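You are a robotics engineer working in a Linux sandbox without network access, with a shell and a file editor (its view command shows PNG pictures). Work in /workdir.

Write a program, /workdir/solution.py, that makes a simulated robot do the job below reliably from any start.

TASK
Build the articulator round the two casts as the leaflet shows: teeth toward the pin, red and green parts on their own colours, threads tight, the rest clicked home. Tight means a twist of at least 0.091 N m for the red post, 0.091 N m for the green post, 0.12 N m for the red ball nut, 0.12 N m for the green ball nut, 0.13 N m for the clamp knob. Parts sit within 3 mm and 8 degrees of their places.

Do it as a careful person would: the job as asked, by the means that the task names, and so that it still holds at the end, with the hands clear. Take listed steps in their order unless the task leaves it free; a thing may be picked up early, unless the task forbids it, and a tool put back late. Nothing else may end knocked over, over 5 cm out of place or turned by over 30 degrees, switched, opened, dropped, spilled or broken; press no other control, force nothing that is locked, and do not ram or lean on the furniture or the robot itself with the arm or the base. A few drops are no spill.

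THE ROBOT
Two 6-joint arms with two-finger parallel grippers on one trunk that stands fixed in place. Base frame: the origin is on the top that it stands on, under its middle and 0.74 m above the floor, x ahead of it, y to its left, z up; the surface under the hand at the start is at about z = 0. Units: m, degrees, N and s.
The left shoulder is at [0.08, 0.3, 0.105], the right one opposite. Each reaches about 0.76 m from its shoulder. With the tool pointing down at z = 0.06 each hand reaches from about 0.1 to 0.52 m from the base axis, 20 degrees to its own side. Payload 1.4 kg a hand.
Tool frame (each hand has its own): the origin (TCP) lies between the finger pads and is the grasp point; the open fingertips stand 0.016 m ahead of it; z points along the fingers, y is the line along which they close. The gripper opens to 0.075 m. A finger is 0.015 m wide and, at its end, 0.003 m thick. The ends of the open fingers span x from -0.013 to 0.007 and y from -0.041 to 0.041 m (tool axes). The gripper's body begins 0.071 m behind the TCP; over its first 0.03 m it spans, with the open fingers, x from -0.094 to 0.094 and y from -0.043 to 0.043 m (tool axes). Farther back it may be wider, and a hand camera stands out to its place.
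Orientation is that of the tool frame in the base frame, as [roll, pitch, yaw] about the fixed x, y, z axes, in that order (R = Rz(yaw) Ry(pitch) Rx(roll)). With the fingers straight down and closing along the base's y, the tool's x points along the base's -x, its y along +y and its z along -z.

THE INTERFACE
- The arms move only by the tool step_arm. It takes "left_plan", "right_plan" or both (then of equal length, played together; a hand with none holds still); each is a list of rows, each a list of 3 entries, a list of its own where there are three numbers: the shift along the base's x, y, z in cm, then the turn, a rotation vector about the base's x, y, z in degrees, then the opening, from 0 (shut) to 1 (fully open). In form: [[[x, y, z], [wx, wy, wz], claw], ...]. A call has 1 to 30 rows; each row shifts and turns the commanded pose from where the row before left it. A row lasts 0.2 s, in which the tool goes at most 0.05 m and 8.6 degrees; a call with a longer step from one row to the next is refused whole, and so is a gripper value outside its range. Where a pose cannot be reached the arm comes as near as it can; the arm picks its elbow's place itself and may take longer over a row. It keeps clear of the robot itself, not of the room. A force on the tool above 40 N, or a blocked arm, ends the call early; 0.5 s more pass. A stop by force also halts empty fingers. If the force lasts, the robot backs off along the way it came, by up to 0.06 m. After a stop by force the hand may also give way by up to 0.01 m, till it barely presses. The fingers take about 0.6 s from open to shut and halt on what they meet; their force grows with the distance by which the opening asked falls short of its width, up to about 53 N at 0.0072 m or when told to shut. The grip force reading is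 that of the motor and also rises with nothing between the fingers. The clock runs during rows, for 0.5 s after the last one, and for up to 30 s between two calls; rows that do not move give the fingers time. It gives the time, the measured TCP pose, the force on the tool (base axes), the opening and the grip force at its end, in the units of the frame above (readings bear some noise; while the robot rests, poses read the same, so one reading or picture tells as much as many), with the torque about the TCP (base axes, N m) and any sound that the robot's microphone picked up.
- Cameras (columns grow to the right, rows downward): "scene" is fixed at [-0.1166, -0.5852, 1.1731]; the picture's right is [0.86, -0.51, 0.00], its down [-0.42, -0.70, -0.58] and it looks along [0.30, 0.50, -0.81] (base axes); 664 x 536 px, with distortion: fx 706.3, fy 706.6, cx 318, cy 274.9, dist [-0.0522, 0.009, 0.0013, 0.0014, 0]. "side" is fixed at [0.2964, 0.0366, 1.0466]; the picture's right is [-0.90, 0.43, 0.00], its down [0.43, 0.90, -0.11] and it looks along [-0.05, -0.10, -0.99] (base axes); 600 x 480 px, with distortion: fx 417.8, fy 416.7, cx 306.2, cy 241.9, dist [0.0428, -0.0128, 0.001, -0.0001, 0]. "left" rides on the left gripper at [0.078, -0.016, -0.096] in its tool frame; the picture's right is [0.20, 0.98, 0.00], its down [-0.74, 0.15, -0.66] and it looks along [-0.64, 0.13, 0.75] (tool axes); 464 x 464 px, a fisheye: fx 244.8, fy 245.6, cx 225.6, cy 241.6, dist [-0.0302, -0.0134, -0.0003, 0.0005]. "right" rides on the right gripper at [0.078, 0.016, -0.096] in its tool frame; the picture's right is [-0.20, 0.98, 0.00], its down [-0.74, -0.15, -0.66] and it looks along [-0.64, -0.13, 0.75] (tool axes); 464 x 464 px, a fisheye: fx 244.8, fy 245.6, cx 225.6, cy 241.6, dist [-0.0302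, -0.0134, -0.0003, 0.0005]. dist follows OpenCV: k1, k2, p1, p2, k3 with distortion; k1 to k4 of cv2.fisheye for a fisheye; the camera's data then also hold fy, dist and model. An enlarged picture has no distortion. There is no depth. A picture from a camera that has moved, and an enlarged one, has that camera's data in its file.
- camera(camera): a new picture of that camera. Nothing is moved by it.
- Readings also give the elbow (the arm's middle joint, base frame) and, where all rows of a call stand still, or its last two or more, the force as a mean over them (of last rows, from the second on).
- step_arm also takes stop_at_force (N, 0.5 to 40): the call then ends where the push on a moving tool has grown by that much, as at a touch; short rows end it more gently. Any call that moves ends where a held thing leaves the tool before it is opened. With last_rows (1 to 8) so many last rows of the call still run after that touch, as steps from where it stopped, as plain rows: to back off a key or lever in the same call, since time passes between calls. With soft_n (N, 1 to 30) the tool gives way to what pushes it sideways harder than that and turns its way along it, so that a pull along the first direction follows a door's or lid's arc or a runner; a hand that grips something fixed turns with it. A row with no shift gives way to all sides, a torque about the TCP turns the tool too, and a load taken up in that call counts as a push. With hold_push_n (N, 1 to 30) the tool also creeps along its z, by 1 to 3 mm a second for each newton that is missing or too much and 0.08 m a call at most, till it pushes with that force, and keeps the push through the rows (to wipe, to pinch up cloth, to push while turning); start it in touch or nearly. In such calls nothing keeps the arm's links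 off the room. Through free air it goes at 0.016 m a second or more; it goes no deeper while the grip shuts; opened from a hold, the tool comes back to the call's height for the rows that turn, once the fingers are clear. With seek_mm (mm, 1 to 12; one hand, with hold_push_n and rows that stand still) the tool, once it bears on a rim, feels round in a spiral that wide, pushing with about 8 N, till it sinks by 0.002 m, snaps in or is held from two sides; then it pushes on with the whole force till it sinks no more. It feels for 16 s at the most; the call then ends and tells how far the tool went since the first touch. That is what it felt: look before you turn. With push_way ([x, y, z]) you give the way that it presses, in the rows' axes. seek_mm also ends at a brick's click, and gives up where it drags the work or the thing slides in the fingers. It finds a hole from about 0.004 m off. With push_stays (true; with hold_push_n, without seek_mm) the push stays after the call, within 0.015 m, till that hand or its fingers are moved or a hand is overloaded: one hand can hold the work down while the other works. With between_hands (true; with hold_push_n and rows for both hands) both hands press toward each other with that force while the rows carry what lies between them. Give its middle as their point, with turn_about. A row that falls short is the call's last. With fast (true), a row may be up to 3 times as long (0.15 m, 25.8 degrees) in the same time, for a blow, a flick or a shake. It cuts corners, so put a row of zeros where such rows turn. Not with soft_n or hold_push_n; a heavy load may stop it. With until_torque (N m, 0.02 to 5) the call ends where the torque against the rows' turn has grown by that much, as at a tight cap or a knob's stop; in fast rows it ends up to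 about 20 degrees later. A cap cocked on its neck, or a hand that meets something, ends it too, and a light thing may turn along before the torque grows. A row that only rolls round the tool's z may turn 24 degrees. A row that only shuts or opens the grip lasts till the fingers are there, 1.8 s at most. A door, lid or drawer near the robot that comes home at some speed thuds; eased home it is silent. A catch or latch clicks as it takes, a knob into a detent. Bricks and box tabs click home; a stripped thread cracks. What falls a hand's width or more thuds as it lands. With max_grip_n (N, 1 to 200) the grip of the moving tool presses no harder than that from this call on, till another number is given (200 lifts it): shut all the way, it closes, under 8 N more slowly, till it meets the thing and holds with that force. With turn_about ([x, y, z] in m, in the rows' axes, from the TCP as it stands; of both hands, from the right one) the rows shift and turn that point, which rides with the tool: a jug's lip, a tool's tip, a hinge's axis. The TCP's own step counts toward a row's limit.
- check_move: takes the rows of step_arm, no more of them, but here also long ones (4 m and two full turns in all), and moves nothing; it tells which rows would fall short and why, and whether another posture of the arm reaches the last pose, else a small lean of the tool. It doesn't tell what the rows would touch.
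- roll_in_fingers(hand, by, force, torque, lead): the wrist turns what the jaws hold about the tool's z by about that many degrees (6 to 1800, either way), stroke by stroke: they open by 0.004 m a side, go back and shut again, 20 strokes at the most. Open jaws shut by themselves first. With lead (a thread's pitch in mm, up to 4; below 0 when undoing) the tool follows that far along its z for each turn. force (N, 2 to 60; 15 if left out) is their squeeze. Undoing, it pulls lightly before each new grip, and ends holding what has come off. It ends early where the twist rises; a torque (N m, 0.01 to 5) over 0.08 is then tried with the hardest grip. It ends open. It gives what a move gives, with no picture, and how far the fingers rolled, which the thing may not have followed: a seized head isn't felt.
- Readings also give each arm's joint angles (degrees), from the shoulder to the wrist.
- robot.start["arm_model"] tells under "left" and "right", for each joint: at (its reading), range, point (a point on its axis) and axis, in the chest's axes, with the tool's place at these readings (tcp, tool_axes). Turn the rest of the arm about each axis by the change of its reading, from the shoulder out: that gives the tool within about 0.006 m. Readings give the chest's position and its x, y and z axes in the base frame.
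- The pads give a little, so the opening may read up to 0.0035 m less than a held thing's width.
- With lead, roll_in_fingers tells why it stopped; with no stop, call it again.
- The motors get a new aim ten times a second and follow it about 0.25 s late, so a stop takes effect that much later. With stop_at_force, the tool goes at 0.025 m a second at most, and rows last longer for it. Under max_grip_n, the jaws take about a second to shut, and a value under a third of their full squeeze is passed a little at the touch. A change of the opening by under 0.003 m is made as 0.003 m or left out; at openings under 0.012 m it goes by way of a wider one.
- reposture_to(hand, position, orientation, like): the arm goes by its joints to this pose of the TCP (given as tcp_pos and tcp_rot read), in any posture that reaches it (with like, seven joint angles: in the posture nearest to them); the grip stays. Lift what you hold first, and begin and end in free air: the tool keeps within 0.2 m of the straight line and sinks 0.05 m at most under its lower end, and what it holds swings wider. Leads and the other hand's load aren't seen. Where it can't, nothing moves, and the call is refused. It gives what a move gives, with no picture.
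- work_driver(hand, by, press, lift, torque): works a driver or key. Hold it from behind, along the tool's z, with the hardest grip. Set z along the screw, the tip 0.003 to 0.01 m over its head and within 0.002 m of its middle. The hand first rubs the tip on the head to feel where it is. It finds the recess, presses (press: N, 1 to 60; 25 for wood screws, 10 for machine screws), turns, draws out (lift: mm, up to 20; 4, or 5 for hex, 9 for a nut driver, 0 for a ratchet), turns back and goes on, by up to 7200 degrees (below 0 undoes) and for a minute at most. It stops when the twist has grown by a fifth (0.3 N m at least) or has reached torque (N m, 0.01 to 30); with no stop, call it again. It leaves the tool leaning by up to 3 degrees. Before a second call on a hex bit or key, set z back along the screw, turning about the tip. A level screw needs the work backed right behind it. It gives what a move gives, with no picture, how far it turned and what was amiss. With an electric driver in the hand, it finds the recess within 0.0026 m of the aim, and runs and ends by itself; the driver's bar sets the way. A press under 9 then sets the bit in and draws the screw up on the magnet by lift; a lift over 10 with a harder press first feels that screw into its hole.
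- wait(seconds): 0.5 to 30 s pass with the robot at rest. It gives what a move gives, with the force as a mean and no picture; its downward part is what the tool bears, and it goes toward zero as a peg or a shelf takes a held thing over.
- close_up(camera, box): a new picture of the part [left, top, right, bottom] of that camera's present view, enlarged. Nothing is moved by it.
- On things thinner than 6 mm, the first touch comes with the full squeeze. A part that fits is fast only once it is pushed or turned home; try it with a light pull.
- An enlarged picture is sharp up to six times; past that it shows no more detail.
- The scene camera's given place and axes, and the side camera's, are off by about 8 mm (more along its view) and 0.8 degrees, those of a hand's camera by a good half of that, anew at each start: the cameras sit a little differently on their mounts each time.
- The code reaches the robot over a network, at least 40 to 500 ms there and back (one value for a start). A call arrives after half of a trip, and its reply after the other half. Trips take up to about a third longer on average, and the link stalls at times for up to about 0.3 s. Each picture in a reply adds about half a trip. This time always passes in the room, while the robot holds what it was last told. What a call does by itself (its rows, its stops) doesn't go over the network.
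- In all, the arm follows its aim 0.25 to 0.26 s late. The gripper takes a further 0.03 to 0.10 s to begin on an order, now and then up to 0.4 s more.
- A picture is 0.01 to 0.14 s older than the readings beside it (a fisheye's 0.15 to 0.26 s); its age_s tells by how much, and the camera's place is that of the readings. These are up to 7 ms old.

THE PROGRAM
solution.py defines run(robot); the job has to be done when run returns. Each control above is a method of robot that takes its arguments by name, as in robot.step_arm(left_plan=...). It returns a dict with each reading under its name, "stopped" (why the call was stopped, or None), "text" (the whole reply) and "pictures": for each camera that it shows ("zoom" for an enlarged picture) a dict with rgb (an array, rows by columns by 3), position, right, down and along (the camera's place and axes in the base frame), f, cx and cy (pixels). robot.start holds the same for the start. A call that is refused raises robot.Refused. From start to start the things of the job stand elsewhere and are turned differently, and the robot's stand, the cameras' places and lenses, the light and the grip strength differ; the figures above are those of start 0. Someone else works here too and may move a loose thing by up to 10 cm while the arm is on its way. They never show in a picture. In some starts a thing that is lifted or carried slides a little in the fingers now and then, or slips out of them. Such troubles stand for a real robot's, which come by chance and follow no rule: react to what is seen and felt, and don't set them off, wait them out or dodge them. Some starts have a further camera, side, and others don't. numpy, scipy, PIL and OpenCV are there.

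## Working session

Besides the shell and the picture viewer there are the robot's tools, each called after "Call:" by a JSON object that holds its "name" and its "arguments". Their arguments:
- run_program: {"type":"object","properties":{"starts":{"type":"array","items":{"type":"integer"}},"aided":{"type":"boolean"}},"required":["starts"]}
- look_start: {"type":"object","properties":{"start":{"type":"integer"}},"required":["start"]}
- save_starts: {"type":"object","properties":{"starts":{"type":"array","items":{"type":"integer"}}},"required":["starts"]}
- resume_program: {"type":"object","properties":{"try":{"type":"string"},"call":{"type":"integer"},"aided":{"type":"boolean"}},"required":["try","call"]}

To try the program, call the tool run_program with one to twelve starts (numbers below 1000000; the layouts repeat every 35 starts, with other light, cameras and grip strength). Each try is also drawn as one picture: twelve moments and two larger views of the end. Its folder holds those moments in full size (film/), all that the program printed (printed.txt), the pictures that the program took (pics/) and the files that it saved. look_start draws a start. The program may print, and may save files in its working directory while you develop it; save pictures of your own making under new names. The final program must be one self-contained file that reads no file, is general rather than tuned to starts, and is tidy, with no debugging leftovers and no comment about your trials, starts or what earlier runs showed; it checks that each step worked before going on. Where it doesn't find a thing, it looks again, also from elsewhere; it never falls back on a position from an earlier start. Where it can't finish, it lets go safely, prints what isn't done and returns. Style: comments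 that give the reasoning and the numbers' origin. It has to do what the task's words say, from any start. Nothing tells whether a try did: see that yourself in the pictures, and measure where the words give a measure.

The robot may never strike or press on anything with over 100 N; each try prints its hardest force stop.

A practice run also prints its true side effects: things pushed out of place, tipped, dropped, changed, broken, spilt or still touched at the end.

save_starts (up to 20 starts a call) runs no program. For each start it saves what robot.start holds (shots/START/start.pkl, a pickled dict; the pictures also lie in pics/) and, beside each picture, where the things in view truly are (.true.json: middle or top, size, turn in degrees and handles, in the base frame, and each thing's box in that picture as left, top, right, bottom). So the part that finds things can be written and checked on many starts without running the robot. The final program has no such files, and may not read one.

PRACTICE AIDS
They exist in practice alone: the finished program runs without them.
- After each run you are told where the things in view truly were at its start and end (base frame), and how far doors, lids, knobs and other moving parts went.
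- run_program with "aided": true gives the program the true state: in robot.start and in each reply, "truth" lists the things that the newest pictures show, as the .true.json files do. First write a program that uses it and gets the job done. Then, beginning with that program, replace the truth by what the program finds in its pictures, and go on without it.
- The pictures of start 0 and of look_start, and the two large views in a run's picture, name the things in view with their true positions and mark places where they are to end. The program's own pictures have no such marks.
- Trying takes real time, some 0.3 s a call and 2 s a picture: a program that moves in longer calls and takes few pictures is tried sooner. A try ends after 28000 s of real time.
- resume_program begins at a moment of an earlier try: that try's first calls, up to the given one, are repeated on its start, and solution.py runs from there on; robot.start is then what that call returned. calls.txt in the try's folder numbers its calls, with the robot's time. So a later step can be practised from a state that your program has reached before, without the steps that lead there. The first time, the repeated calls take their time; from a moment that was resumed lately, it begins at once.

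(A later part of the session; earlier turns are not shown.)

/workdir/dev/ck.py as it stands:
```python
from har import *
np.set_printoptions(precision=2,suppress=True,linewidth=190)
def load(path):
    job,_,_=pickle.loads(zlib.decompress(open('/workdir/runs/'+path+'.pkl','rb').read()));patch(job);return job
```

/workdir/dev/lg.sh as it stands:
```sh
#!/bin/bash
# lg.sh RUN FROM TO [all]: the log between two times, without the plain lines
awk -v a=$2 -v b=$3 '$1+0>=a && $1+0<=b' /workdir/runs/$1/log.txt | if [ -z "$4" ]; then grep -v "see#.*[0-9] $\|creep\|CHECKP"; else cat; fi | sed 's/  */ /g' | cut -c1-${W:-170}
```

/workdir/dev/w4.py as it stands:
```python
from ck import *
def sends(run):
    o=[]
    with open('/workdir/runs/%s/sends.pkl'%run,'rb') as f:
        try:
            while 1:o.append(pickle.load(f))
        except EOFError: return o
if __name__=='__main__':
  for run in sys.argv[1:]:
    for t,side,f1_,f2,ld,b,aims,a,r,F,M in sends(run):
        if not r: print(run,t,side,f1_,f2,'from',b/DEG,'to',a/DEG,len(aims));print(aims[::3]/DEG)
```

```bash
cd /workdir; cat src/38_kit* src/74_fit*
```

```text
# ======================================================================================
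# The kit: where each part belongs, how it may lie about, and where it can be held.
# ======================================================================================

ROUND = 24                                              # a round part is tried in so many spins


def leaning(degrees):
    """Which way is up, in the axes of a part that has fallen over by an angle about its x."""
    return rot(X * degrees * DEG) @ Z


Grips = namedtuple("Grips", "pose width price")


def grips_at(sites, is_round):
    """The tool poses, in a part's axes, that hold it at the sites: from every side round the line of
    closing and to several depths. Deep holds at the first site are the cheapest."""
    grips = []
    for number, (point, line, width, (least, most)) in enumerate(sites):
        for angle, flip in itertools.product(np.arange(-180, 180, 7.5), (0,) if is_round else (0, 180)):
            axes = swing(Y, line) @ rot(Y * angle * DEG) @ TOOL_DOWN @ rot(Z * flip * DEG)
            for depth in np.linspace(least, most, 1 + min(5, round((most - least) / 1.3))):
                grips.append((pose(np.multiply(point, MM) + axes @ (Z * depth * MM - TIP), axes), width * MM,
                              0.3 * number + math.exp((least - depth) / 3)))
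    return Grips(*map(np.array, zip(*grips))) if grips else None


class Part(Body):
    """Lengths are given in millimetres.

    seat: its place in the lower frame, and the part that carries it.
    spins: how many turns about z leave it the same.
    rests: which way may be up when it lies about, the usual ways first; rare ones follow after None.
    grips: the point between the pads, the line of closing, the width, and the range of how far the
        fingertips may pass that point.
    travel: how far it goes down from first meeting a peg to its seat; thread: how much of that is screwed.
    twist: what the task asks of a thread, in N m.
    layings: the ways, besides the first of rests, that it may be set down for a new grip.
    loose: it neither screws nor clicks, but is held by later parts.
    mark: a sphere round the feature that tells which way it lies, where its outline does not.
    """

    def __init__(self, name, shape, colour, seat, on=None, spins=1, rests=(0,), grips=(), travel=0, thread=0,
                 twist=0.0, layings=(), loose=False, mark=None):
        super().__init__(shape, pose(0.27 * X))         # till it is seen, the search for it begins mid-bench
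        self.name, self.colour, self.on, self.spins, self.loose = name, colour, on, spins, loose
        self.seat, self.stages, self.thread = pose(np.multiply(seat, MM)), np.ravel(travel) * MM, thread * MM
        self.travel = self.stages[0]
        self.usual = list(rests).index(None) if None in rests else len(rests)
        self.rests = [leaning(rest) if np.isscalar(rest) else rest for rest in rests if rest is not None]
        self.layings = [(self.rests[0], 0.0)] + [(leaning(angle), 1.0) for angle in layings]
        self.grips = grips_at(grips, spins == ROUND)
        self.small = shape.radius < 0.025 or spins == ROUND   # such a one often lies on top of another
        self.score, self.home, self.clicked = 0.0, False, False
        self.mark, self.twist, self.turned = mark, twist, 0.0
        self.cramped = 0                                # how often there seemed to be no room to take it
        self.duds = []                                  # where it seemed to be, but was not from close by

    def resting(self, up, yaws):
        """Its poses with that way up and its middle over the origin, one for each of the yaws."""
        rotation = swing(up, Z) if up[2] > -0.999 else rot(X * math.pi)
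        place = -rotation @ self.shape.middle
        place[2] = -(self.shape.hull @ up).min()
        return pose(rotation=rot(np.outer(yaws, Z))) @ pose(place, rotation)


def kit():
    """The parts in the order of the leaflet."""
    disc, hole = (0, 38, None, 180, 90, 142), (0, 0, 0, 5.5)
    frame = Part("lower frame", lower_frame(), BLUE, (0, 0, 0))
    posts = [Part(name + " post", post(colour), colour, (x, 56, 16), frame, ROUND, (0, None, 90),
                  [((0, 0, 50), Y, 16, (4, 17))], travel=11, thread=4, twist=0.091, layings=(90,))
             for name, colour, x in (("red", RED, -50), ("green", GREEN, 50))]
    bar = Part("cross bar", cross_bar(), STEEL, (0, 56, 78), frame, 2, (0, None, 90),
               [((x, 0, 3.9), Y, 19.8, (0, 3)) for x in (0, -25, 25)], travel=17, loose=True)
    nuts = [Part(name + " ball nut", ball_nut(colour), colour, (x, 56, 86), on, ROUND, (90, 108, 0),
                 [((0, 0, 6.5), Y, 17.7, (1.5, 8))], travel=9, thread=6, twist=0.12)
            for name, colour, x, on in (("red", RED, -50, posts[0]), ("green", GREEN, 50, posts[1]))]
    plate_grips = [((0, 0, 4), X, 58, (0, 12)), ((0, 0, 4), Y, 50, (0, 12))]
    black = Part("black plate", black_plate(), BLACK, (0, 0, 16), frame, 2, (0, None, 180, 90), plate_grips,
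                 travel=7, layings=(90,), loose=True, mark=(0, 0, 11, 17))
    table = Part("pin table", pin_table(), WHITE, (0, -64, 16), frame, ROUND, disc,
                 [((0, 0, 5.5), Y, 28, (1.5, 8))], travel=6, layings=(90, 97), mark=hole)
    lower = Part("lower cast", lower_cast(), YELLOW, (0, 0, 24), black, 1, (0, None, 180, -90),
                 [((0, 5, 6), X, 59.4, (1.5, 12)), ((0, 0, 6), Y, 54, (1.5, 12))], travel=5, layings=(-90,), loose=True)
    upper = Part("upper cast", upper_cast(), WHITE, (0, 0, 56), lower, 1, (0, None, 180, -90),
                 [((0, 5, 30), X, 58.6, (3, 12)), ((0, 0, 30), Y, 53.4, (3, 12))], travel=5, layings=(-90,), loose=True)
    orange = Part("orange plate", orange_plate(), ORANGE, (0, 0, 93), upper, 1, (0, None, 139, -139, 90),
                  plate_grips, travel=5, layings=(90,), loose=True, mark=(0, -17, 12, 6))
    top = Part("upper frame", upper_frame(), BLUE, (0, 0, 101), orange, 1, (0, None, 180, -90),
               [((0, 15, 6.5), X, 40, (1.5, 12))], travel=(22, 9), layings=(-90,), loose=True,
               mark=(0, 46, 17, 6))
    pin = Part("guide pin", guide_pin(), YELLOW, (0, -64, 26), top, ROUND, (0, None, -87),
               [((0, 0, 96), Y, 13.8, (3, 8))], travel=(88, 60, 30), loose=True)
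    knob = Part("clamp knob", clamp_knob(), BLACK, (0, 0, 114), orange, ROUND, disc,
                [((0, 0, 8.5), Y, 25.6, (2, 7))], travel=9, thread=6, twist=0.13, layings=(90, 97), mark=hole)
    support = Part("support pin", support_pin(), BLACK, (0, 46, 114), top, ROUND, (90, None, 0),
                   [((0, 0, 22), Y, 12, (1.5, 12))], travel=7)
    caps = [Part("joint cap", joint_cap(), YELLOW, (x, 56, 114), top, ROUND, (0, 38, 180, None, 90, 142),
                 [((0, 0, 4.5), Y, 22, (0, 8))], travel=6, layings=(90, 97), mark=hole) for x in (-50, 50)]
    return [frame, *posts, bar, *nuts, black, table, lower, upper, orange, top, pin, knob, support, *caps]


# ======================================================================================
# Fitting parts to the articulator. A peg's chamfer forgives 1.3 mm, and one camera is less sure than
# that along its line of sight, so the idle hand watches from the side.
# ======================================================================================

SEATED = 2.6 * MM                                       # the task allows 3 mm
CLICK_FORCES = 6 * np.arange(1, 7)                      # N: the task's push fits take up to about 25
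PITCH = 1 * MM                                          # a post takes four turns for its 4 mm
PAD_FRICTION = 0.46                                     # from the torque at which a gripped post slips
RUNNING_GRIP = 14                                       # N: twice what turns a free thread without slip
SLIPPING_TWIST = 0.5                                    # N m: a firm grip gives way here, and spares the thread
IDLE_TWIST, TWIST_MARGIN = 0.2, 0.08                    # N m: the most that friction feigns, and twice its noise
FIRM_STROKE = 40 * DEG


def seat_of(part):
    return part.on.T @ inv(part.on.seat) @ part.seat


def height_of(part):
    return part.T[2, 3] - seat_of(part)[2, 3]


def on_pegs(part):
    return (part.on.home and np.linalg.norm((part.T - seat_of(part))[:2, 3]) < 2.5 * MM and part.T[2, 2] > 0.98
            and -3 * MM < height_of(part) < part.stages[-1] - 1 * MM)


def turns_left(part):
    return part.thread / PITCH * 2 * math.pi - part.turned


class Fitter(Hands):
    def see_seat(self, part, *cameras):
        """Looks at a part and at the articulator round its seat. Tells how often each was found."""
        self.bench.start_afresh()
        self.belief.loosen(part, 0.6 * SLIDE if isinstance(part.parent, Wrist) else np.repeat([1.5 * MM, 1 * DEG], 3))
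        found = []
        for camera in cameras:
            seat = seat_of(part)[:3, 3]
            points = np.vstack([apply(part.T, part.shape.hull).clip(seat - 0.07, seat + 0.07),
                                part.T[:3, 3] + square_around(0.025), seat + square_around(0.035) - 0.02 * Z])
            found.append(self.see(camera, [self.bench.assembly([part]), [part]], points))
        return np.sum(found, 0)[::-1]

    def see_mounted(self, arm, part):
        self.bench.start_afresh()
        self.bench.settle(part, height_of(part))
        points = np.vstack([apply(part.T, part.shape.hull), seat_of(part)[:3, 3] + square_around(0.03)])
        return self.see(arm.camera, [self.bench.assembly([part]) + [part]], points)[0]

    def see_articulator(self, camera, screw=None):
        """A wide look, for when the camera has just come or the frame may have been pushed, or have been
        dragged clockwise round a screw. Tells whether it was found."""
        bench, frame = self.bench, self.bench.frame
        before, pivot = frame.value, (screw or frame).T[:3, 3]

        def share_at(turn):
            frame.value = pose(pivot, rot(Z * turn * DEG)) @ shifted(before, -pivot)
            found, count = fit(self.belief, view, bench.assembly(), bench.bodies(), rounds=2).sum(0)
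            self.belief.reject()
            return found / (count + 5) - 0.001 * abs(turn)
        for attempt in range(1 if screw else 0, 3):
            bench.allow_for_nudge(frame)
            view = bench.look(camera, np.vstack([apply(part.T, part.shape.hull) for part in bench.assembly()]), 0.015)
            if view is None:
                break
            least = FOUND + 0.02 if attempt else SURE
            if attempt:
                share_at(max((0, 6, -6, -12, -18, -24, -30)[:7 if screw else 4], key=share_at))
            if (bench.observe(view, bench.assembly(), least, rounds=2) or 0) >= least:
                return True
            frame.value = before
            if attempt:
                bench.doubt_camera(camera)
        return False

    def need_articulator(self, *cameras):
        """No hand goes down to the articulator, and nothing is judged by it, unless it has been seen."""
        if not any(self.see_articulator(camera) for camera in cameras):
            self.bench.frame.score = 0.0
            raise Setback("the articulator is not where it was")

    def witnesses(self, arm, part, drop=0.0):
        """Brings the other hand to watch a part, out of the way of this one as it goes down by drop and
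        up again. Returns the cameras that there are to watch with."""
        other, sight = arm.partner, unit(part.T[:3, 3] - arm.camera.T[:3, 3])
        later = [inverse_leaning(arm.side, shifted(arm.wrist.T, Z * rise)) for rise in (-drop, -drop / 2, 0, 0.04)]
        later = np.vstack([spheres(q) for q in later if not np.isnan(q).any() for spheres in (arm.spheres, arm.ends)])
        for _ in range(3):
            path = plan_viewpoint(self.bench, other, part, sight, later)
            if path is None:
                break
            self.go(other, path)
            other.relax()
            if self.see_articulator(other.camera) and self.see_seat(part, other.camera).all():
                return [other.camera, arm.camera]
            other.shunned.append(other.wrist.q)
        return [other.camera, arm.camera, *self.bench.fixed]

    def mate(self, move, part):
        """Brings a held part down over its pegs as far as it goes, and leaves it there. Returns the cameras."""
        arm = move.arm

        def goal(height, offset=0.0):
            return shifted(twin_near(part, seat_of(part), move.place @ part.value), Z * height + offset) @ inv(part.value)

        def watch():
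            if not self.see_seat(part, *cameras)[1]:
                self.need_articulator(*cameras)
        self.travel(arm, inverse_leaning(arm.side, goal(part.travel + 0.025)))
        self.see_load(arm)
        self.need_articulator(arm.camera, *self.bench.fixed)
        self.descend(arm, goal(part.travel + 0.012))
        cameras = self.witnesses(arm, part, part.travel + 0.012)
        watch()
        clicks = arm.clicks
        for stage in part.stages:
            # Twice where the pictures say, and then round about that place.
            for offset in at_height(np.vstack([np.zeros((2, 2)), circle(1.3 * MM, 5)]), 0):
                angle = self.close_in(arm, lambda: goal(stage, offset), part.value[:3, 3], watch, 0.45 * MM,
                                      0.0 if part.spins == ROUND else 0.7 * part.shape.radius)
                foot = part.T[:3, 3]
                arm.sink(angle - min(stage - part.thread, 7 * MM) / arm.point_jacobian(foot)[2, 1], arm.bias_for(foot, -3 * Z))
                self.check_load(arm)
                watch()
                if arm.clicks > clicks or height_of(part) < stage - 1.5 * MM:
                    break
                self.rise(arm, 0.008)
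                self.see_load(arm)
            else:
                raise Setback(f"the {part.name} does not go on")
        if part.stages[-1] - part.thread > 10 * MM:
            self.go(arm, arm.line_to(goal(part.thread)), speed=0.004, push=(part.T[:3, 3], -2 * Z))
        if not (part.thread or part.loose) and arm.wrist.T[2, 2] < -math.cos(20 * DEG):
            self.press(arm, part.T[:3, 3], CLICK_FORCES[:4], clicks)    # any harder, and it slides in the fingers
        arm.ease_off()
        self.let_go(arm, self.bench.frame)
        self.withdraw(arm, part)
        part.clicked = arm.clicks > clicks
        return cameras

    @staticmethod
    def press(arm, point, forces, clicks):
        """Pushes straight down at a point, harder and harder till more than so many clicks have been heard."""
        start, second = arm.wrist.reading, np.eye(6)[1]
        for force in forces:
            aim = np.where(second, arm.wrist.reading + arm.lag(second), start + arm.resting_lead())
            aim += arm.bias_for(point, -force * Z)
            if arm.clicks > clicks or not arm.send([(aim + inverse(arm.side, arm.aim)) / 2, aim, aim]):
                break

    def check_seat(self, arm, part, highest, cameras=None):
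        """Makes sure that a part sits on its pegs, no higher than that over its seat. If it does not seem
        to, it is looked at from elsewhere too before it counts as lying loose."""
        for attempt in range(4):
            if attempt == 2 or cameras is None:
                cameras = self.witnesses(arm, part)
            seen, framed = self.see_seat(part, *cameras)
            if seen and framed and on_pegs(part) and height_of(part) < highest:
                return self.bench.settle(part, max(height_of(part), 0))
            if not framed:
                self.need_articulator(*cameras)
            self.belief.loosen(part, np.repeat([3 * MM, 6 * DEG], 3))
        self.belief.hand_over(part, None)
        raise Setback(f"the {part.name} does not sit on its pegs")

    def push_home(self, part):
        """Presses on top of a part with the shut fingers. Returns the arm."""
        arm, push = plan_push(self.bench, part)
        push = inv(seat_of(part)) @ part.T @ push
        arm.opening = 0.0
        self.travel(arm, self.above(arm, part, seat_of(part) @ push))
        self.need_articulator(arm.camera, *self.bench.fixed)
        angle = self.close_in(arm, lambda: seat_of(part) @ push, TIP, lambda: self.see_mounted(arm, part), 0.8 * MM, 0.0)
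        clicks, tip = arm.clicks, apply(arm.wrist.T, TIP)
        arm.sink(angle - 2 * MM / arm.point_jacobian(tip)[2, 1], arm.bias_for(tip, -3 * Z))
        self.press(arm, apply(arm.wrist.T, TIP), CLICK_FORCES, clicks)
        arm.ease_off()
        part.clicked = arm.clicks > clicks
        self.withdraw(arm, part)
        return arm

    def stroke(self, arm, part, width, angle, push=0, limit=None):
        """Turns a part clockwise with one grip. A firm stroke also pushes, which keeps the frame from
        turning along, and reads the twist till it has twice been over a limit. Returns these readings."""
        opening, axis, twists = arm.opening, seat_of(part)[:3, 3], []
        arm.set_grip(0, max_grip_n=SLIPPING_TWIST / (PAD_FRICTION * width) if push else RUNNING_GRIP)
        if abs(arm.width - width) > PAD_GIVE:
            arm.set_grip(opening)
            raise Setback(f"the fingers have missed the {part.name}")
        turns = np.linspace(0, angle, 2 + int(angle / (5.1 * DEG)))
        tools = pose(axis - np.outer(turns / (2 * math.pi), Z * PITCH), rot(np.outer(-turns, Z))) @ shifted(arm.wrist.T, -axis)
        path = inverse(arm.side, tools)
        last = max(1, np.cumprod(arm.room(path) > -1 * DEG).sum() - 1)
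        if push:
            for last in range(1, last + 1):
                arm.follow(path[last - 1:last + 1], speed=0.012, push=(axis, -push * Z))
                # The torque that is reported takes in the friction of the big joints, and the wind-up of
                # joint 6 takes in any sideways push; their mean is good to 0.04 N m.
                wind_up = (arm.lead() - arm.bias_for(axis, -push * Z))[5]
                twists.append((arm.torque[2] + STIFFNESS[5] * wind_up) / 2)
                if np.greater(twists, limit).sum() == 2:
                    break
        else:
            arm.follow(path[:last + 1], push=(axis, 0 * Z))
        part.turned += turns[last] + difference(tools[last], arm.wrist.T)[5]
        arm.ease_off()
        arm.set_grip(opening)
        self.bench.settle(part, max(turns_left(part), 0) / (2 * math.pi) * PITCH)
        return np.sort(twists)

    def tighten(self, part):
        """Screws a part down in strokes: a light grip runs it nearly home by the count of its turns, and a
        firm one goes on till the twist has risen by more than the task asks in two strokes on end."""
        frame = self.bench.frame
        arm, width, tools = plan_strokes(self.bench, part, seat_of(part))
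        sweep = shifted(tools, -seat_of(part)[:3, 3])
        # With the fingers in the arm's plane, the friction of joints 2 and 3 does not show as a twist.
        middle = np.abs(inverse(arm.side, tools[:max(1, len(tools) - 8)])[:, 5] + FIRM_STROKE / 2).argmin()

        def tool(number):
            return shifted(sweep[number], seat_of(part)[:3, 3] + Z * max(turns_left(part), 0) / (2 * math.pi) * PITCH)

        def swing_to(number):
            """Goes round the part with open fingers, and looks to set them right again."""
            path = inverse(arm.side, shifted(tool(slice(None)), Z * MM))
            now = np.abs(path[:, 5] - arm.wrist.q[5]).argmin()
            self.go(arm, path[np.linspace(now, number, 2 + abs(number - now)).round().astype(int)], speed=0.12, fast=True)
            if self.see_mounted(arm, part):
                here, there = apply(arm.wrist.T, TIP), apply(tool(number), TIP)
                if np.linalg.norm(there - here) > 1.5 * MM:
                    arm.creep(arm.fine_turns(here, there - here, 0) * (1, 1, 1, 1, 1, 0))
        arm.opening = float(opening_for(width + SWEEP_PLAY))
        self.travel(arm, self.above(arm, part, tool(middle)))
        self.need_articulator(arm.camera, *self.bench.fixed)
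        arm.creep(self.close_in(arm, lambda: tool(middle), TIP, lambda: self.see_mounted(arm, part), 1 * MM, 0.0) * np.eye(6)[1])
        push, hard = 12, 0
        idle = min(np.median(self.stroke(arm, part, width, FIRM_STROKE, push, 2 * IDLE_TWIST)), IDLE_TWIST)
        for _ in range(60):
            if turns_left(part) > 30 * DEG:
                swing_to(0)
                self.stroke(arm, part, width, min(turns_left(part) - 20 * DEG, (len(sweep) - 1) * 5 * DEG))
        for _ in range(20):                             # two whole turns, in case the light grip has slipped
            swing_to(middle)
            heading, enough = yaw_of(frame.T), idle + part.twist + TWIST_MARGIN
            twists = self.stroke(arm, part, width, FIRM_STROKE, push, enough)
            if twists[-1] > enough - TWIST_MARGIN:
                self.see_articulator(arm.camera, part)
            # Where the frame turns along the thread is at its end, and only a harder push gives more twist.
            dragged = wrapped(heading - yaw_of(frame.T)) > 8 * DEG
            push = min(push + 4 * dragged, 20)
            hard = hard + 1 if twists[-2:][0] > enough - 0.7 * TWIST_MARGIN * dragged else 0
            if hard == 2:
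                self.withdraw(arm, part)
                frame.score *= self.see_articulator(arm.camera, part)
                return
        raise Setback(f"the {part.name} does not get tight")
```

```bash
cd /workdir; cat src/64_bench* src/60_find*
```

```text
# ======================================================================================
# The bench: all that is known of the parts, kept up to date by looking.
# ======================================================================================

LIKELY, SURE = 0.33, 0.5                                # true parts score 0.5 to 0.85, look-alikes under 0.4
FOUND = 0.36                                            # the share of its edges that shows a part to be there
TILE = 0.12                                             # half the side of a square that one picture covers
TILES = [np.array([x, y, 0]) for x in (0.045, 0.215, 0.385, 0.53) for y in np.linspace(-0.595, 0.595, 8)]
# The robot has touched itself with 25 mm between these spheres, and it refuses to come much nearer.
SELF_GAP, SHYNESS = 0.01, 0.03                          # so that much is taken off at least, and that much if possible
CAP = 0.02                                              # clearances beyond this are of no interest


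def square_around(half):
    return at_height(square_of(1)[[0, 2, 6, 8]] * half, 0)


class Bench:
    def __init__(self, robot):
        self.robot, self.belief, self.room = robot, Belief(), Room()
        self.arms = [Arm(robot, self.belief, side) for side in SIDES]
        self.arms[0].partner, self.arms[1].partner = self.arms[::-1]
        self.fixed = [Camera(robot, self.belief, name) for name in robot.start["pictures"] if name not in SIDES]
        self.parts = kit()
        self.frame, self.rack = self.parts[0], Part("rack", rack(), WOOD, (0, 0, 0))
        # Big parts are sought first, since they calibrate the camera and carry or hide small ones.
        self.things = sorted(self.parts + [self.rack], key=lambda part: (part.small, -part.shape.radius))

    def located(self, but=()):
        return [part for part in self.things if (self.frame if part.home else part).score >= LIKELY and part not in but]

    def missing(self):
        return [part for part in self.things if part.score < SURE and not part.home]

    def bodies(self, but=()):
        return self.located(but) + [body for arm in self.arms for body in arm.fingers]

    def assembly(self, but=()):
        return [part for part in self.parts if part.home and part not in but]

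    def blockers(self, camera):
        """The spheres of the robot that may stand in a camera's way. Fingers have shapes of their own."""
        return np.vstack([STAND_SPHERES, PLATE_SPHERES] + [
            placed(arm.wrist.T, PALM_SPHERES) if camera is arm.camera else arm.spheres(arm.wrist.q) for arm in self.arms])

    def look(self, camera, points, margin=0.0):
        view = camera.look(points, margin)
        if view is not None:
            view.blockers = self.blockers(camera)
        return view

    def glimpse(self, camera):
        rgb = self.robot.camera(camera=camera.name)["pictures"][camera.name]["rgb"]
        self.room.glimpse(camera, rgb, np.vstack([self.blockers(camera)] + [
            placed(arm.wrist.T, finger_spheres(arm.width)) for arm in self.arms]))

    def observe(self, view, group, least=FOUND, **options):
        """Fits a group of bodies to a view, and believes the result if enough of their edges is found.
        Returns the share found, or None where too little of them is in view to tell."""
        found, count = fit(self.belief, view, group, self.bodies(), **options).sum(0)
        share = found / max(count, 1) * (self.belief.surprise() < 5)
        if count >= 14 and share >= least:
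            self.belief.accept()
        else:
            self.belief.reject()
        return share if count >= 14 else None

    def admit(self, view, part, T, score):
        """Takes a pose for a part that was found in a view, and forgets any other."""
        for twin in self.located([part]):
            if twin.name == part.name and np.linalg.norm(twin.T[:3, 3] - T[:3, 3]) < 0.02:
                return
        part.cramped *= np.linalg.norm((T - part.T)[:3, 3]) < 0.02
        part.parent, part.value, part.score = None, T, score
        self.belief.add(part, free_spread(T, 0.1, 2 * MM if part.small else 0.5 * MM))
        self.observe(view, [part], least=0.1, reach=5, slide=False)

    def reconsider(self, camera, part):
        """Takes a near look at a part that might be lying another way than it seemed to."""
        view = part.mark and self.look(camera, apply(part.T, part.shape.hull), 0.012)
        if view:
            others = self.bodies([part])
            trials = [trial(view, part, T, others) for T in [part.T] + look_alikes(view, part)]
            worth = [score and score + mark_shown(view, part, T, others) for score, T in trials]
            if max(worth) > max(worth[0] + 0.1, 0.25 + LIKELY):
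                self.admit(view, part, trials[np.argmax(worth)][1], part.score)

    def turn_rack(self):
        """Its board looks the same either way round; the red post tells which end is which."""
        middle = self.rack.shape.middle
        turned = self.rack.T @ pose(middle, rot(Z * math.pi)) @ pose(-middle)
        if self.parts[1].score >= LIKELY and np.linalg.norm((turned - self.parts[1].T)[:2, 3]) < 0.02:
            self.rack.value = turned

    def recheck(self, view):
        """Fits the parts that a view should show, and doubts the loose ones that it does not."""
        shown = [part for part in self.located() if part.parent in (None, self.frame) and
                 view.shows(view.project(apply(part.T, part.shape.hull))).mean() > (0.9 if part.small else 0.5)]
        # All together they place the camera more surely than any one of them does.
        sure = [part for part in shown if part.score >= SURE or part.home]
        if sure and (self.observe(view, sure, least=0.5, rounds=2) or 1) < 0.5 and len(sure) > 2:
            self.doubt_camera(view.camera)
            self.observe(view, sure, least=0.5, rounds=2)
        for part in shown:
            if not part.home:
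                self.belief.loosen(part, [1.5 * MM, 1.5 * MM, 0, 0, 0, 1 * DEG])
                share = self.observe(view, [part])
                if share is not None:
                    part.score += 0.4 * (share * colour_match(view, part, self.bodies([part])) - part.score)

    def doubt_camera(self, camera):
        """For when pictures disagree with what was believed: a wrong fit may have misled the filter."""
        if camera.wrist is None:
            self.belief.loosen(camera.mount, np.repeat([4 * MM, 0.4 * DEG], 3))
        else:
            self.belief.loosen(camera.wrist, 0.5 * Wrist.SPREAD)

    def search(self, view, centre, parts, thorough=False):
        """Looks for parts in the square round a point of the bench."""
        above = from_above(view, centre, TILE)
        for part in parts:
            grey = part.colour in (WHITE, STEEL)
            alike = [other for other in self.located([part]) if other.score >= SURE and not thorough
                     and (grey or part.colour in other.shape.colours)]
            free = above.valid & ~silhouette(above.project, alike, above.valid.shape, 3)
            poses = suggestions(above, part, part.rests if thorough else part.rests[:part.usual], free)
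            for T in itertools.islice(poses, 10 if thorough else 5):
                T = self.lifted_clear(view, part, T)
                score, T = trial(view, part, T, self.bodies([part]))
                score *= 0.85 ** sum(np.linalg.norm(dud - T[:3, 3]) < 0.02 for dud in part.duds)
                if score > max(part.score + 0.03, LIKELY) and not self.room.on_leaflet(T):
                    self.admit(view, part, T, score)
                if part.score > 0.62:
                    break

    def lifted_clear(self, view, part, T):
        """A small part that seems to lie within a big one really lies on it, nearer to the eye."""
        middle = apply(T, part.shape.middle)
        slant = (view.T[:3, 3] - middle) / (view.T[2, 3] - middle[2])
        carriers = [other for other in self.located([part]) if not other.small]
        for rise in (0.016, 0.013, 0.010, 0.008) if part.small else ():
            level = self.level_under(middle + slant * rise, carriers, rise + 0.003)
            if abs(level - rise) < 1.4 * MM:
                return slid_to(view, part, T, level)
        return T

    @staticmethod
    def level_under(point, bodies, height):
        """The height of the first surface that lies under a point, from that height down."""
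        return max(0.0, height - first_hit(bodies, np.r_[point[:2], height], -Z[None])[0][0])

    def allow_for_nudge(self, part):
        """Whatever stands loose may have been pushed a little since it was last seen."""
        self.belief.loosen(part, [3 * MM, 3 * MM, 0, 0, 0, 2 * DEG])

    def rest_on_support(self, part):
        """A part that seems to end just above or below a surface rests on it."""
        corners = apply(part.T, part.shape.hull)
        lowest = corners[corners[:, 2].argmin()]
        gap = self.level_under(lowest, self.located([part]), lowest[2] + 4 * MM) - lowest[2]
        if abs(gap) < 3.5 * MM:
            self.belief.state(part, lowest, Z, gap, 0.5 * MM)

    def touching(self, part, shift, reach):
        """The loose parts that come within reach of a part when they are shifted, the nearest first."""
        gaps = [(part.shape.distance(apply(inv(part.T) @ shifted(other.T, shift), other.shape.spheres[:, :3])).min(), other)
                for other in self.located([part]) if other.parent is None and other.grips is not None
                and (reach or other.small and not part.small)]
        return [other for gap, other in sorted(gaps, key=lambda item: item[0]) if gap < reach]

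    def settle(self, part, height=0.0):
        """Takes a part to sit on the articulator, at that height over its seat."""
        part.parent, part.value = self.frame, shifted(part.seat, Z * height)
        play = 0.7 * MM if part.loose else 0.2 * MM
        self.belief.add(part, [play, play, 0.3 * MM + abs(height) / 3, 0.2 * DEG, 0.2 * DEG, play / 0.04])

    def start_afresh(self):
        """Pictures from one place err alike, so they must not add up to a false certainty."""
        self.belief.loosen(self.frame, [1 * MM, 1 * MM, 0, 0, 0, 0.7 * DEG])
        for part in self.assembly([self.frame]):
            self.settle(part)

    def clearance(self, spheres, but=()):
        """The least distance from each list of spheres to the bench and all on it, up to CAP."""
        flat = spheres.reshape(-1, 4)
        points, radii = flat[:, :3], flat[:, 3]
        gaps = np.minimum(self.room.distance(points) - radii, CAP)
        near = np.flatnonzero((points[:, 0] - radii < 0.13) & (points[:, 2] - radii < 0.045))
        gaps[near] = np.minimum(gaps[near], gap_between(flat[near, None], PLATE_SPHERES))
        for body in dict.fromkeys(self.located(but) + self.assembly(but)):
            T, shape = body.T, body.shape
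            near = np.flatnonzero(((points - apply(T, shape.middle)) ** 2).sum(1) < (shape.radius + radii + CAP) ** 2)
            local = apply(inv(T), points[near])
            outside = np.linalg.norm(np.maximum(np.maximum(shape.low - local, local - shape.high), 0), axis=1)
            close = outside < radii[near] + CAP
            near = near[close]
            if len(near):
                gaps[near] = np.minimum(gaps[near], np.maximum(shape.distance(local[close]), outside[close] - 1e-9) - radii[near])
        return gaps.reshape(spheres.shape[:-1]).min(-1)

    def robot_besides(self, arm, q):
        """The spheres of the stand, and of the other arm in a posture."""
        return np.vstack([STAND_SPHERES, arm.partner.spheres(q)])

    def arm_clearances(self, arm, q, ends, robot, but):
        """For a stack of postures and the spheres of the fingers in them: how far the hand and the links
        are from all things, and how far they and the fingers are from the robot."""
        hand, links = placed(forward(arm.side, q), hand_spheres(arm.side)), link_spheres(arm.side, q)
        outer = np.concatenate([hand, links[:, 4:]], 1)

        def from_own(spheres, last):
            return (np.linalg.norm(spheres[:, :, None, :3] - links[:, None, :last, :3], axis=3)
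                    - spheres[:, :, None, 3] - links[:, None, :last, 3]).min((1, 2))
        return self.clearance(outer, but), np.min([from_own(hand, 9), from_own(ends[:, ::3], 7),
                                                   gap_between(outer, robot), gap_between(ends, robot)], 0)

    def moving_clearances(self, arm, q):
        """For a stack of postures: how far an arm and its load are from all things, and how far from
        where the robot might stop them for its own sake, or has done so."""
        other, ends = arm.partner, arm.ends(q)
        robot = np.vstack([self.robot_besides(arm, other.wrist.q), other.ends(other.wrist.q)])
        things, robot = self.arm_clearances(arm, q, ends, robot, [arm.load])
        return np.array([np.min([things, robot - SELF_GAP, self.clearance(ends, [arm.load])], 0),
                         np.minimum(robot - SHYNESS, 0.1 * (arm.from_shunned(q) - 8 * DEG)).clip(None, CAP)])


# ======================================================================================
# Finding parts. A picture is redrawn as if the camera looked straight down, so that a part looks
# much the same wherever it lies, and the edges of each way that it can lie are slid over it.
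# ======================================================================================

PLAN_SCALE = 0.7 * MM                                   # per pixel on the bench


def from_above(view, centre, half):
    """The square round a point of the bench, as the same eye would see it looking straight down."""
    eye, size = view.T[:3, 3], round(2 * half / PLAN_SCALE)
    camera = Node(inv(view.T) @ pose(eye, TOOL_DOWN), view.camera)
    focal = eye[2] / PLAN_SCALE
    middle = size / 2 - ((centre - eye) @ TOOL_DOWN)[:2] / PLAN_SCALE
    grid = np.stack(np.meshgrid(np.arange(size), np.arange(size)), -1)
    ground = eye + np.dstack([(grid - middle) / focal, np.ones((size, size))]) @ TOOL_DOWN * eye[2]
    source = view.project(ground.reshape(-1, 3)).reshape(size, size, 2)
    above = View(sample(view.image, source[..., 0], source[..., 1]), focal, middle, camera, 1.0, blur=0.4)
    coarse = ground[::6, ::6]
    seen = view.unblocked(coarse.reshape(-1, 3)).reshape(coarse.shape[:2]) & (coarse[..., 0] > BENCH_EDGE)
    above.valid = view.shows(source) & (cv2.resize(seen.astype(np.uint8), (size, size)) > 0)
    return above


def silhouette(project, bodies, shape, margin):
    """The pixels of a picture of that shape which bodies cover, grown by a margin."""
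    mask = np.zeros(shape, np.uint8)
    for body in bodies:
        T = body.T
        for corners in body.shape.corners:
            cv2.fillConvexPoly(mask, cv2.convexHull(project(apply(T, corners)).round().astype(np.int32)), 1)
    return cv2.dilate(mask, np.ones((2 * margin + 1, 2 * margin + 1))) > 0


def colour_match(view, body, others):
    """How well the faces of a body, away from their edges, have the colours that they should."""
    corners = view.project(apply(body.T, body.shape.hull))
    low, high = corners.min(0).clip(0, view.size - 9), corners.max(0).clip(9, view.size)
    step = max(1.5, math.sqrt(np.prod(high - low)) / 24)
    u, v = np.meshgrid(np.arange(low[0], high[0], step), np.arange(low[1], high[1], step))
    _, colours, numbers = first_hit([body, *others], view.T[:3, 3], view.rays(np.c_[u.ravel(), v.ravel()]))
    colours = np.where(numbers == 0, colours, NONE).reshape(u.shape)
    total = weight = 0.0
    for colour in set(colours.ravel().tolist()) - {NONE, ANY}:
        inside = ndimage.binary_erosion(colours == colour)
        if inside.sum() > 3:                            # small faces count for more than their area
            total += math.sqrt(inside.sum()) * sample(view.face_likeness(colour), u, v)[inside].mean()
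            weight += math.sqrt(inside.sum())
    return total / weight if weight else 0.0


def suggestions(above, part, rests, free):
    """Poses of a part that suit a picture from above, the best first. Its middle is sought only where
    the free pixels hold enough of its colour, or of edges if it is as grey as the bench."""
    shape, found = part.shape, []
    shrink = 2 if shape.radius < 0.055 else 4
    content = above.plain_edges() if part.colour in (WHITE, STEEL) else above.face_likeness(part.colour)
    size = round(min(1.5 * shape.radius, 0.035) / PLAN_SCALE) | 1
    likely = (cv2.blur(content * free, (size, size)) > 0.07) & above.valid
    places = np.argwhere(likely[::shrink, ::shrink])[:, ::-1]
    for up in rests if len(places) else ():
        upright = abs(up[2]) > 0.999
        turn = 2 * math.pi / (part.spins if upright else 1)
        # Its rim turns by no more than the edge maps forgive, which is two of their pixels either way.
        count = 1 if upright and part.spins == ROUND else round(turn * shape.radius / (4.5 * shrink * PLAN_SCALE))
        # Over a window this wide, parallax moves its top against its foot by no more than that either.
        window = min(0.25, 6 * shrink * PLAN_SCALE * above.T[2, 3] / np.ptp(shape.hull @ up))
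        windows = (places - places.min(0)) * shrink * PLAN_SCALE // window
        for number in np.unique(windows, axis=0):
            here = places[(windows == number).all(1)]
            middle = (here.min(0) + here.max(0)) // 2
            for T in part.resting(up, np.arange(count) * turn / count):
                mark = apply(T, shape.middle_of(part.colour))
                body = Body(shape, shifted(T, above.on_level(middle * shrink, mark[2]) - mark))
                scores = Edges(above, body, [body], 3.0 * shrink, everywhere=True).slide(here - middle, shrink)
                for _ in range(2):
                    best = here[scores.argmax()]
                    found.append((scores.max(), shifted(T, above.on_level(best * shrink, mark[2]) - mark)))
                    scores[np.abs(here - best).max(1) * shrink * PLAN_SCALE < 0.015] = 0
    found.sort(key=lambda item: -item[0])
    kept = []                                           # no more than three tries at one place
    for score, T in found:
        middle = apply(T, shape.middle)
        if score > max(0.3, 0.6 * found[0][0]) and sum(np.linalg.norm(middle - other) < 0.015 for other in kept) < 3:
            kept.append(middle)
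            yield T


def lies_flat(T):
    return np.abs(T[2, :3]).max() > 0.99


def free_spread(T, place, height):
    """Standard deviations for a part that rests on something. One that leans may lean more or less."""
    return [place, place, height] + [(0.5 if lies_flat(T) else 9) * DEG] * 2 + [8 * DEG]


def lowest_of(part, T):
    return apply(T, part.shape.hull)[:, 2].min()


def slid_to(view, part, T, level):
    """The pose that looks the same in a view, but rests on a surface at that level."""
    sight = view.T[:3, 3] - apply(T, part.shape.middle)
    return shifted(T, sight / sight[2] * (level - lowest_of(part, T)))


def look_alikes(view, part):
    """The poses that a part's present one is mistaken for from afar: turned about, or either side up."""
    middle = apply(part.T, part.shape.middle)
    turns = yaw_of(part.T) + np.array([0, math.pi][:1 + (part.spins == 1)])
    poses = [T for up in part.rests if abs(up[2]) > 0.999 and up @ part.T[2, :3] < 0.99 for T in part.resting(up, turns)]
    if part.spins == 1 or part.T[2, 2] ** 2 < 0.99:
        poses.append(pose(rotation=rot(Z * math.pi)) @ part.T)
    return [slid_to(view, part, shifted(T, middle - apply(T, part.shape.middle)), lowest_of(part, part.T)) for T in poses]


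def mark_shown(view, part, T, others):
    """How well the edges of a part's mark show: 0.4 or more where it is, and under 0.15 where it is not."""
    body = Body(part.shape, T)
    edges = Edges(view, body, [body, *others], 2.0)
    near = np.linalg.norm(edges.points / MM - part.mark[:3], axis=1) < part.mark[3]
    if near.sum() < 6:
        return 0.25
    edges.measure(3)
    return edges.misses(2.0)[2][near].mean()


def trial(view, part, T, others):
    """Fits a part by itself, from a pose. Returns a score from 0 to 1, and the pose."""
    belief, body = Belief(), Body(part.shape, T)
    belief.add(body, free_spread(T, 2 * MM, 4 * MM))
    (found, count), = fit(belief, view, [body], others, reach=8, slide=False)
    if found < 0.25 * count:
        return 0.0, T
    whole = Edges(view, body, [body], everywhere=True, blocked=False).due.sum()
    score = found / (0.6 * count + 0.4 * whole + 4) * colour_match(view, body, others)
    return score, slid_to(view, part, body.T, lowest_of(part, T))
```

```bash
cd /workdir; grep -h SETBACK runs/032_start23/log.txt | head; W=220 dev/lg.sh 032_start23 1140 1185 all | tail -40; cat dev/w6.py
```

```text
1198.7 SETBACK red ball nut, attempt 1: the arm was stopped
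1215.1 SETBACK red ball nut, attempt 2: the arm was stopped
1229.5 SETBACK red ball nut, attempt 3: the arm was stopped
1238.7 SETBACK red ball nut, attempt 4: there is no free way for the arm
1251.0 SETBACK red ball nut, attempt 5: there is no free way for the arm
1263.2 SETBACK red ball nut, attempt 6: there is no free way for the arm
1162.2 see_articulator = left True yaw -1.7
1162.2 see#196 le lower frame 0.69 su0.1 d[0.1 -0.3 -0.1] 0.1 
1162.2 see#197 le red ball nut - su0.0 d[0.0 0.0 0.0] 0.0 REJ
1162.2 see_seat = [0 1] h 18.6 off [1.5 2.1] sd [2.9 2.1 3.3] tilt 0.4
1168.2 >> left hand out of reach, approached as far as the arm can: row 2 (row 2: joint 4 at its end (1 is at the shoulder); short by 0.021 m and 8.0 degrees)
1169.2 see#198 le lower frame 0.70 su1.7 d[10.1 -13.4 5.7] 1.6 
1169.2 see_articulator = left True yaw -2.5
1169.2 see#199 le lower frame 0.69 su0.5 d[0.5 -0.7 -0.1] 0.2 
1169.2 see#200 le red ball nut 0.47 su1.3 d[1.8 -5.0 -0.7] 5.8 
1169.2 see_seat = [1 1] h 18.7 off [-1.7 1.2] sd [1.8 0.3 2.9] tilt 3.7
1169.2 witnesses = ['left', 'right'] eye [-247.7 -0.3 431.3] q[157 -18 77 187 -38 84]
1169.2 see#201 le lower frame 0.69 su0.6 d[0.1 -0.5 -0.0] 0.1 
1169.2 see#202 le red ball nut 0.57 su0.3 d[0.2 -0.2 -0.4] 1.3 
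1169.2 see#203 ri lower frame 0.80 su1.5 d[-3.7 2.1 -0.2] 0.2 
1169.2 see#204 ri red ball nut 0.48 su0.9 d[-0.4 0.1 0.9] 1.5 
1169.2 see_seat = [2 2] h 17.0 off [-0.7 1.2] sd [0.6 0.2 1.0] tilt 3.6
1173.4 see#205 le lower frame 0.69 su0.6 d[0.2 -0.7 0.0] 0.1 
1173.4 see#206 le red ball nut 0.57 su1.2 d[1.6 -1.3 0.6] 4.0 
1173.4 see#207 ri lower frame 0.71 su0.8 d[-1.3 0.8 0.0] 0.2 
1173.4 see#208 ri red ball nut 0.60 su0.4 d[0.5 -0.0 -0.4] 0.7 
1173.4 see_seat = [2 2] h 10.2 off [2.0 -1.0] sd [0.6 0.2 0.9] tilt 2.9
1178.1 creep = [0.0 0.0 0.0 0.0 -1.1 0.1]
1178.1 see#209 le lower frame 0.69 su0.6 d[0.4 -0.5 0.1] 0.0 
1178.1 see#210 le red ball nut 0.64 su0.5 d[0.8 -0.4 0.6] 2.0 
1178.1 see#211 ri lower frame 0.77 su0.3 d[-0.6 0.3 -0.1] 0.0 
1178.1 see#212 ri red ball nut 0.69 su0.6 d[0.1 0.1 0.1] 0.6 
1178.1 see_seat = [2 2] h 13.5 off [0.5 0.4] sd [0.6 0.2 0.9] tilt 2.9
1181.5 creep = [0.0 0.0 0.0 0.2 -0.1 0.2]
1181.5 see#213 le lower frame 0.70 su0.6 d[0.3 -0.7 0.1] 0.1 
1181.5 see#214 le red ball nut 0.61 su0.1 d[-0.2 -0.1 -0.1] 0.4 
1181.5 see#215 ri lower frame 0.80 su0.2 d[-0.1 0.3 -0.1] 0.0 
1181.5 see#216 ri red ball nut 0.68 su0.5 d[0.0 0.0 0.1] 0.4 
1181.5 see_seat = [2 2] h 13.3 off [0.3 0.3] sd [0.6 0.2 0.9] tilt 2.8
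1181.5 close_in = J2 0.52 rest [-0.3 -0.3 0.0] tilt 3.2 p[218.0 186.2 117.5] F[4.8 5.4 1.4] Mz0.00 w16.9
1184.7 sink = p[217.5 185.9 109.2] F[-1.6 -1.6 4.5] Mz0.01 w16.9
1184.7 see#217 le lower frame 0.70 su0.7 d[0.0 -0.4 0.1] 0.1 
1184.7 see#218 le red ball nut 0.62 su0.5 d[0.6 -0.1 1.0] 1.2 
1184.7 see#219 ri lower frame 0.79 su0.6 d[0.5 0.4 -0.4] 0.1 
1184.7 see#220 ri red ball nut 0.63 su0.9 d[-0.3 0.1 0.5] 1.0 
1184.7 see_seat = [2 2] h 6.6 off [-0.3 -0.2] sd [0.5 0.2 0.8] tilt 0.8
from w4 import *
run,t0,t1=sys.argv[1],float(sys.argv[2]),float(sys.argv[3])
for t,side,f1_,f2,ld,b,aims,a,r,F,M in sends(run):
    if t0<=t<=t1: print(t,side,f1_,f2,len(aims),'lead',((aims[-1]-a)/DEG).round(1),'p',(forward(side,a)[:3,3]/MM).round(1),'F',F,r)
```

```bash
cd /workdir; W=250 dev/lg.sh 032_start23 1120 1215 | head -40; cat dev/w4.py; cd dev; python3 - <<'E'
from w4 import *
for t,side,f1_,f2,ld,b,aims,a,r,F,M in sends('032_start23'):
    if 1145<=t<=1230 and side=='left': print(t,side,f1_,f2,len(aims),'before',(b/DEG).round(1),'aim',(aims[-1]/DEG).round(1),'after',(a/DEG).round(1),r)
E
```

```text
1121.2 plan red ball nut right final=True tilt 43>45 take[0.0 2.0 4.5] q[ 47 -13 147 13 30 38]>[ 56 49 59 67 -45 97] 1.0s
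1125.7 travel = right p[289.7 -140.5 54.9] F[3.7 2.5 2.1] Mz0.12 w27.7
1125.7 pick red ball nut
1132.1 close_in = J2 1.50 rest [-0.5 -0.3 -0.3] tilt 0.5 p[293.6 -138.5 26.2] F[-0.5 -1.4 0.7] Mz0.01 w27.7
1138.0 mate red ball nut
1143.2 travel = right p[211.7 189.4 129.2] F[-8.4 -11.0 -3.7] Mz0.04 w16.9
1143.2 see_articulator = right True yaw -1.4
1162.2 see_articulator = left True yaw -1.7
1162.2 see#197 le red ball nut - su0.0 d[0.0 0.0 0.0] 0.0 REJ
1162.2 see_seat = [0 1] h 18.6 off [1.5 2.1] sd [2.9 2.1 3.3] tilt 0.4
1168.2 >> left hand out of reach, approached as far as the arm can: row 2 (row 2: joint 4 at its end (1 is at the shoulder); short by 0.021 m and 8.0 degrees)
1169.2 see_articulator = left True yaw -2.5
1169.2 see_seat = [1 1] h 18.7 off [-1.7 1.2] sd [1.8 0.3 2.9] tilt 3.7
1169.2 witnesses = ['left', 'right'] eye [-247.7 -0.3 431.3] q[157 -18 77 187 -38 84]
1169.2 see_seat = [2 2] h 17.0 off [-0.7 1.2] sd [0.6 0.2 1.0] tilt 3.6
1173.4 see_seat = [2 2] h 10.2 off [2.0 -1.0] sd [0.6 0.2 0.9] tilt 2.9
1178.1 see_seat = [2 2] h 13.5 off [0.5 0.4] sd [0.6 0.2 0.9] tilt 2.9
1181.5 see_seat = [2 2] h 13.3 off [0.3 0.3] sd [0.6 0.2 0.9] tilt 2.8
1181.5 close_in = J2 0.52 rest [-0.3 -0.3 0.0] tilt 3.2 p[218.0 186.2 117.5] F[4.8 5.4 1.4] Mz0.00 w16.9
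1184.7 sink = p[217.5 185.9 109.2] F[-1.6 -1.6 4.5] Mz0.01 w16.9
1184.7 see_seat = [2 2] h 6.6 off [-0.3 -0.2] sd [0.5 0.2 0.8] tilt 0.8
1191.7 TRUE red ball nut rel [-50.2 55.5 104.0] yaw -53 tilt 0 z [92.0 117.0] frame [250.0 128.0] -3.0
1191.7 see_seat = [2 2] h 5.9 off [0.1 -0.1] sd [0.4 0.2 0.6] tilt 0.9
1191.7 check_seat = h 6.1
1197.6 >> left hand out of reach, approached as far as the arm can: row 1 (row 1: joint 4 at its end (1 is at the shoulder); short by 0.019 m and 7.0 degrees)
1198.7 follow = p[48.8 157.1 462.9] F[-0.2 1.1 -0.4] Mz-0.02 w29.9
1198.7 SETBACK red ball nut, attempt 1: the arm was stopped
1198.7 clear_hands 
1199.9 >> left hand out of reach, approached as far as the arm can: row 1 (row 1: joint 4 at its end (1 is at the shoulder); short by 0.02 m and 7.0 degrees)
1202.0 >> left hand out of reach, approached as far as the arm can: row 1 (row 1: joint 4 at its end (1 is at the shoulder); short by 0.021 m and 7.0 degrees)
1203.0 follow = p[46.2 158.4 461.6] F[-0.4 0.0 -1.0] Mz-0.01 w29.9
1204.2 >> left hand out of reach, approached as far as the arm can: row 1 (row 1: joint 4 at its end (1 is at the shoulder); short by 0.022 m and 7.0 degrees)
1205.2 follow = p[45.0 159.6 460.7] F[-1.7 -0.2 0.0] Mz-0.02 w29.9
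1206.2 >> left hand out of reach, approached as far as the arm can: row 1 (row 1: joint 4 at its end (1 is at the shoulder); short by 0.022 m and 7.0 degrees)
1207.2 follow = p[43.8 159.8 460.0] F[-0.4 -0.1 0.0] Mz0.00 w29.9
1214.1 >> left hand out of reach, approached as far as the arm can: row 1 (row 1: joint 4 at its end (1 is at the shoulder); short by 0.021 m and 7.0 degrees)
from ck import *
def sends(run):
    o=[]
    with open('/workdir/runs/%s/sends.pkl'%run,'rb') as f:
        try:
            while 1:o.append(pickle.load(f))
        except EOFError: return o
if __name__=='__main__':
  for run in sys.argv[1:]:
    for t,side,f1_,f2,ld,b,aims,a,r,F,M in sends(run):
        if not r: print(run,t,side,f1_,f2,'from',b/DEG,'to',a/DEG,len(aims));print(aims[::3]/DEG)
1161.2 left follow g 38 before [94.   7.4 61.2 79.2  0.7 -0.3] aim [-59.4 -46.8 122.9  75.3  21.4 -66.7] after [-60.3 -46.6 121.6  74.8  21.7 -68.6] True
1162.2 left relax witnesses 1 before [-60.3 -46.6 121.6  74.8  21.7 -68.6] aim [-60.1 -46.7 121.8  74.4  21.4 -68.1] after [-60.6 -46.7 121.6  74.7  21.6 -68.7] True
1167.0 left follow g 12 before [-60.6 -46.7 121.6  74.7  21.6 -68.7] aim [-15.3 -47.9  79.3  78.   44.6 -94.1] after [164.4 -24.2  84.6 188.7 -43.6  86.4] True
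1169.2 left relax witnesses 1 before [164.4 -24.2  84.6 188.7 -43.6  86.4] aim [164.5 -23.9  84.4 188.6 -44.   86.2] after [155.1 -18.8  78.  187.4 -37.1  82.5] False
1198.7 left follow g 41 before [155.  -18.8  78.  187.4 -37.1  82.5] aim [92.7  6.8 61.9 80.4  0.6 -1.9] after [153.  -18.6  77.8 187.4 -36.2  82.5] False
1200.9 left relax clear_hands 1 before [153.  -18.6  77.8 187.4 -36.2  82.5] aim [153.2 -18.3  77.6 187.3 -36.6  82.3] after [151.7 -18.7  77.8 187.2 -35.6  82.2] False
1203.0 left follow g 39 before [151.7 -18.7  77.8 187.2 -35.6  82.2] aim [-130.8  -50.6  154.5  -92.5  -41.9  -86.2] after [150.7 -18.7  77.9 187.2 -35.1  82. ] False
1205.2 left follow g 39 before [150.7 -18.7  77.9 187.2 -35.1  82. ] aim [-131.7  -50.8  154.6  -92.5  -42.   -85.9] after [149.4 -18.6  77.8 187.1 -34.3  82. ] False
1207.2 left follow g 39 before [149.4 -18.6  77.8 187.1 -34.3  82. ] aim [-133.1  -51.2  154.8  -92.7  -42.4  -84.8] after [149.  -18.7  78.  186.9 -34.2  81.9] False
1215.1 left follow g 41 before [149.  -18.7  78.  186.9 -34.3  81.9] aim [92.7  6.8 61.9 80.3  0.6 -1.9] after [148.6 -18.6  77.9 186.9 -34.3  81.9] False
1217.2 left relax clear_hands 1 before [148.6 -18.6  77.9 186.9 -34.3  81.9] aim [148.8 -18.3  77.7 186.9 -34.7  81.8] after [148.4 -18.6  77.8 186.9 -34.4  82.1] False
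1219.3 left follow g 39 before [148.4 -18.6  77.8 186.9 -34.4  82.1] aim [-134.7  -51.2  154.9  -92.9  -42.6  -84.5] after [146.7 -18.6  77.8 187.  -33.2  81.7] False
1221.4 left follow g 39 before [146.7 -18.6  77.8 187.  -33.2  81.7] aim [-135.3  -51.8  155.1  -92.5  -42.6  -84.1] after [145.7 -18.6  77.9 187.  -33.1  81.6] False
1223.4 left follow g 39 before [145.7 -18.6  77.9 187.  -33.1  81.6] aim [-136.3  -51.7  155.1  -92.7  -42.7  -83.9] after [144.1 -18.6  77.9 187.  -32.   81.4] False
1229.5 left follow g 40 before [143.9 -18.6  77.9 187.1 -31.9  81.4] aim [92.7  6.8 61.9 80.3  0.6 -1.9] after [143.9 -18.6  77.7 187.1 -32.3  81.6] False
```

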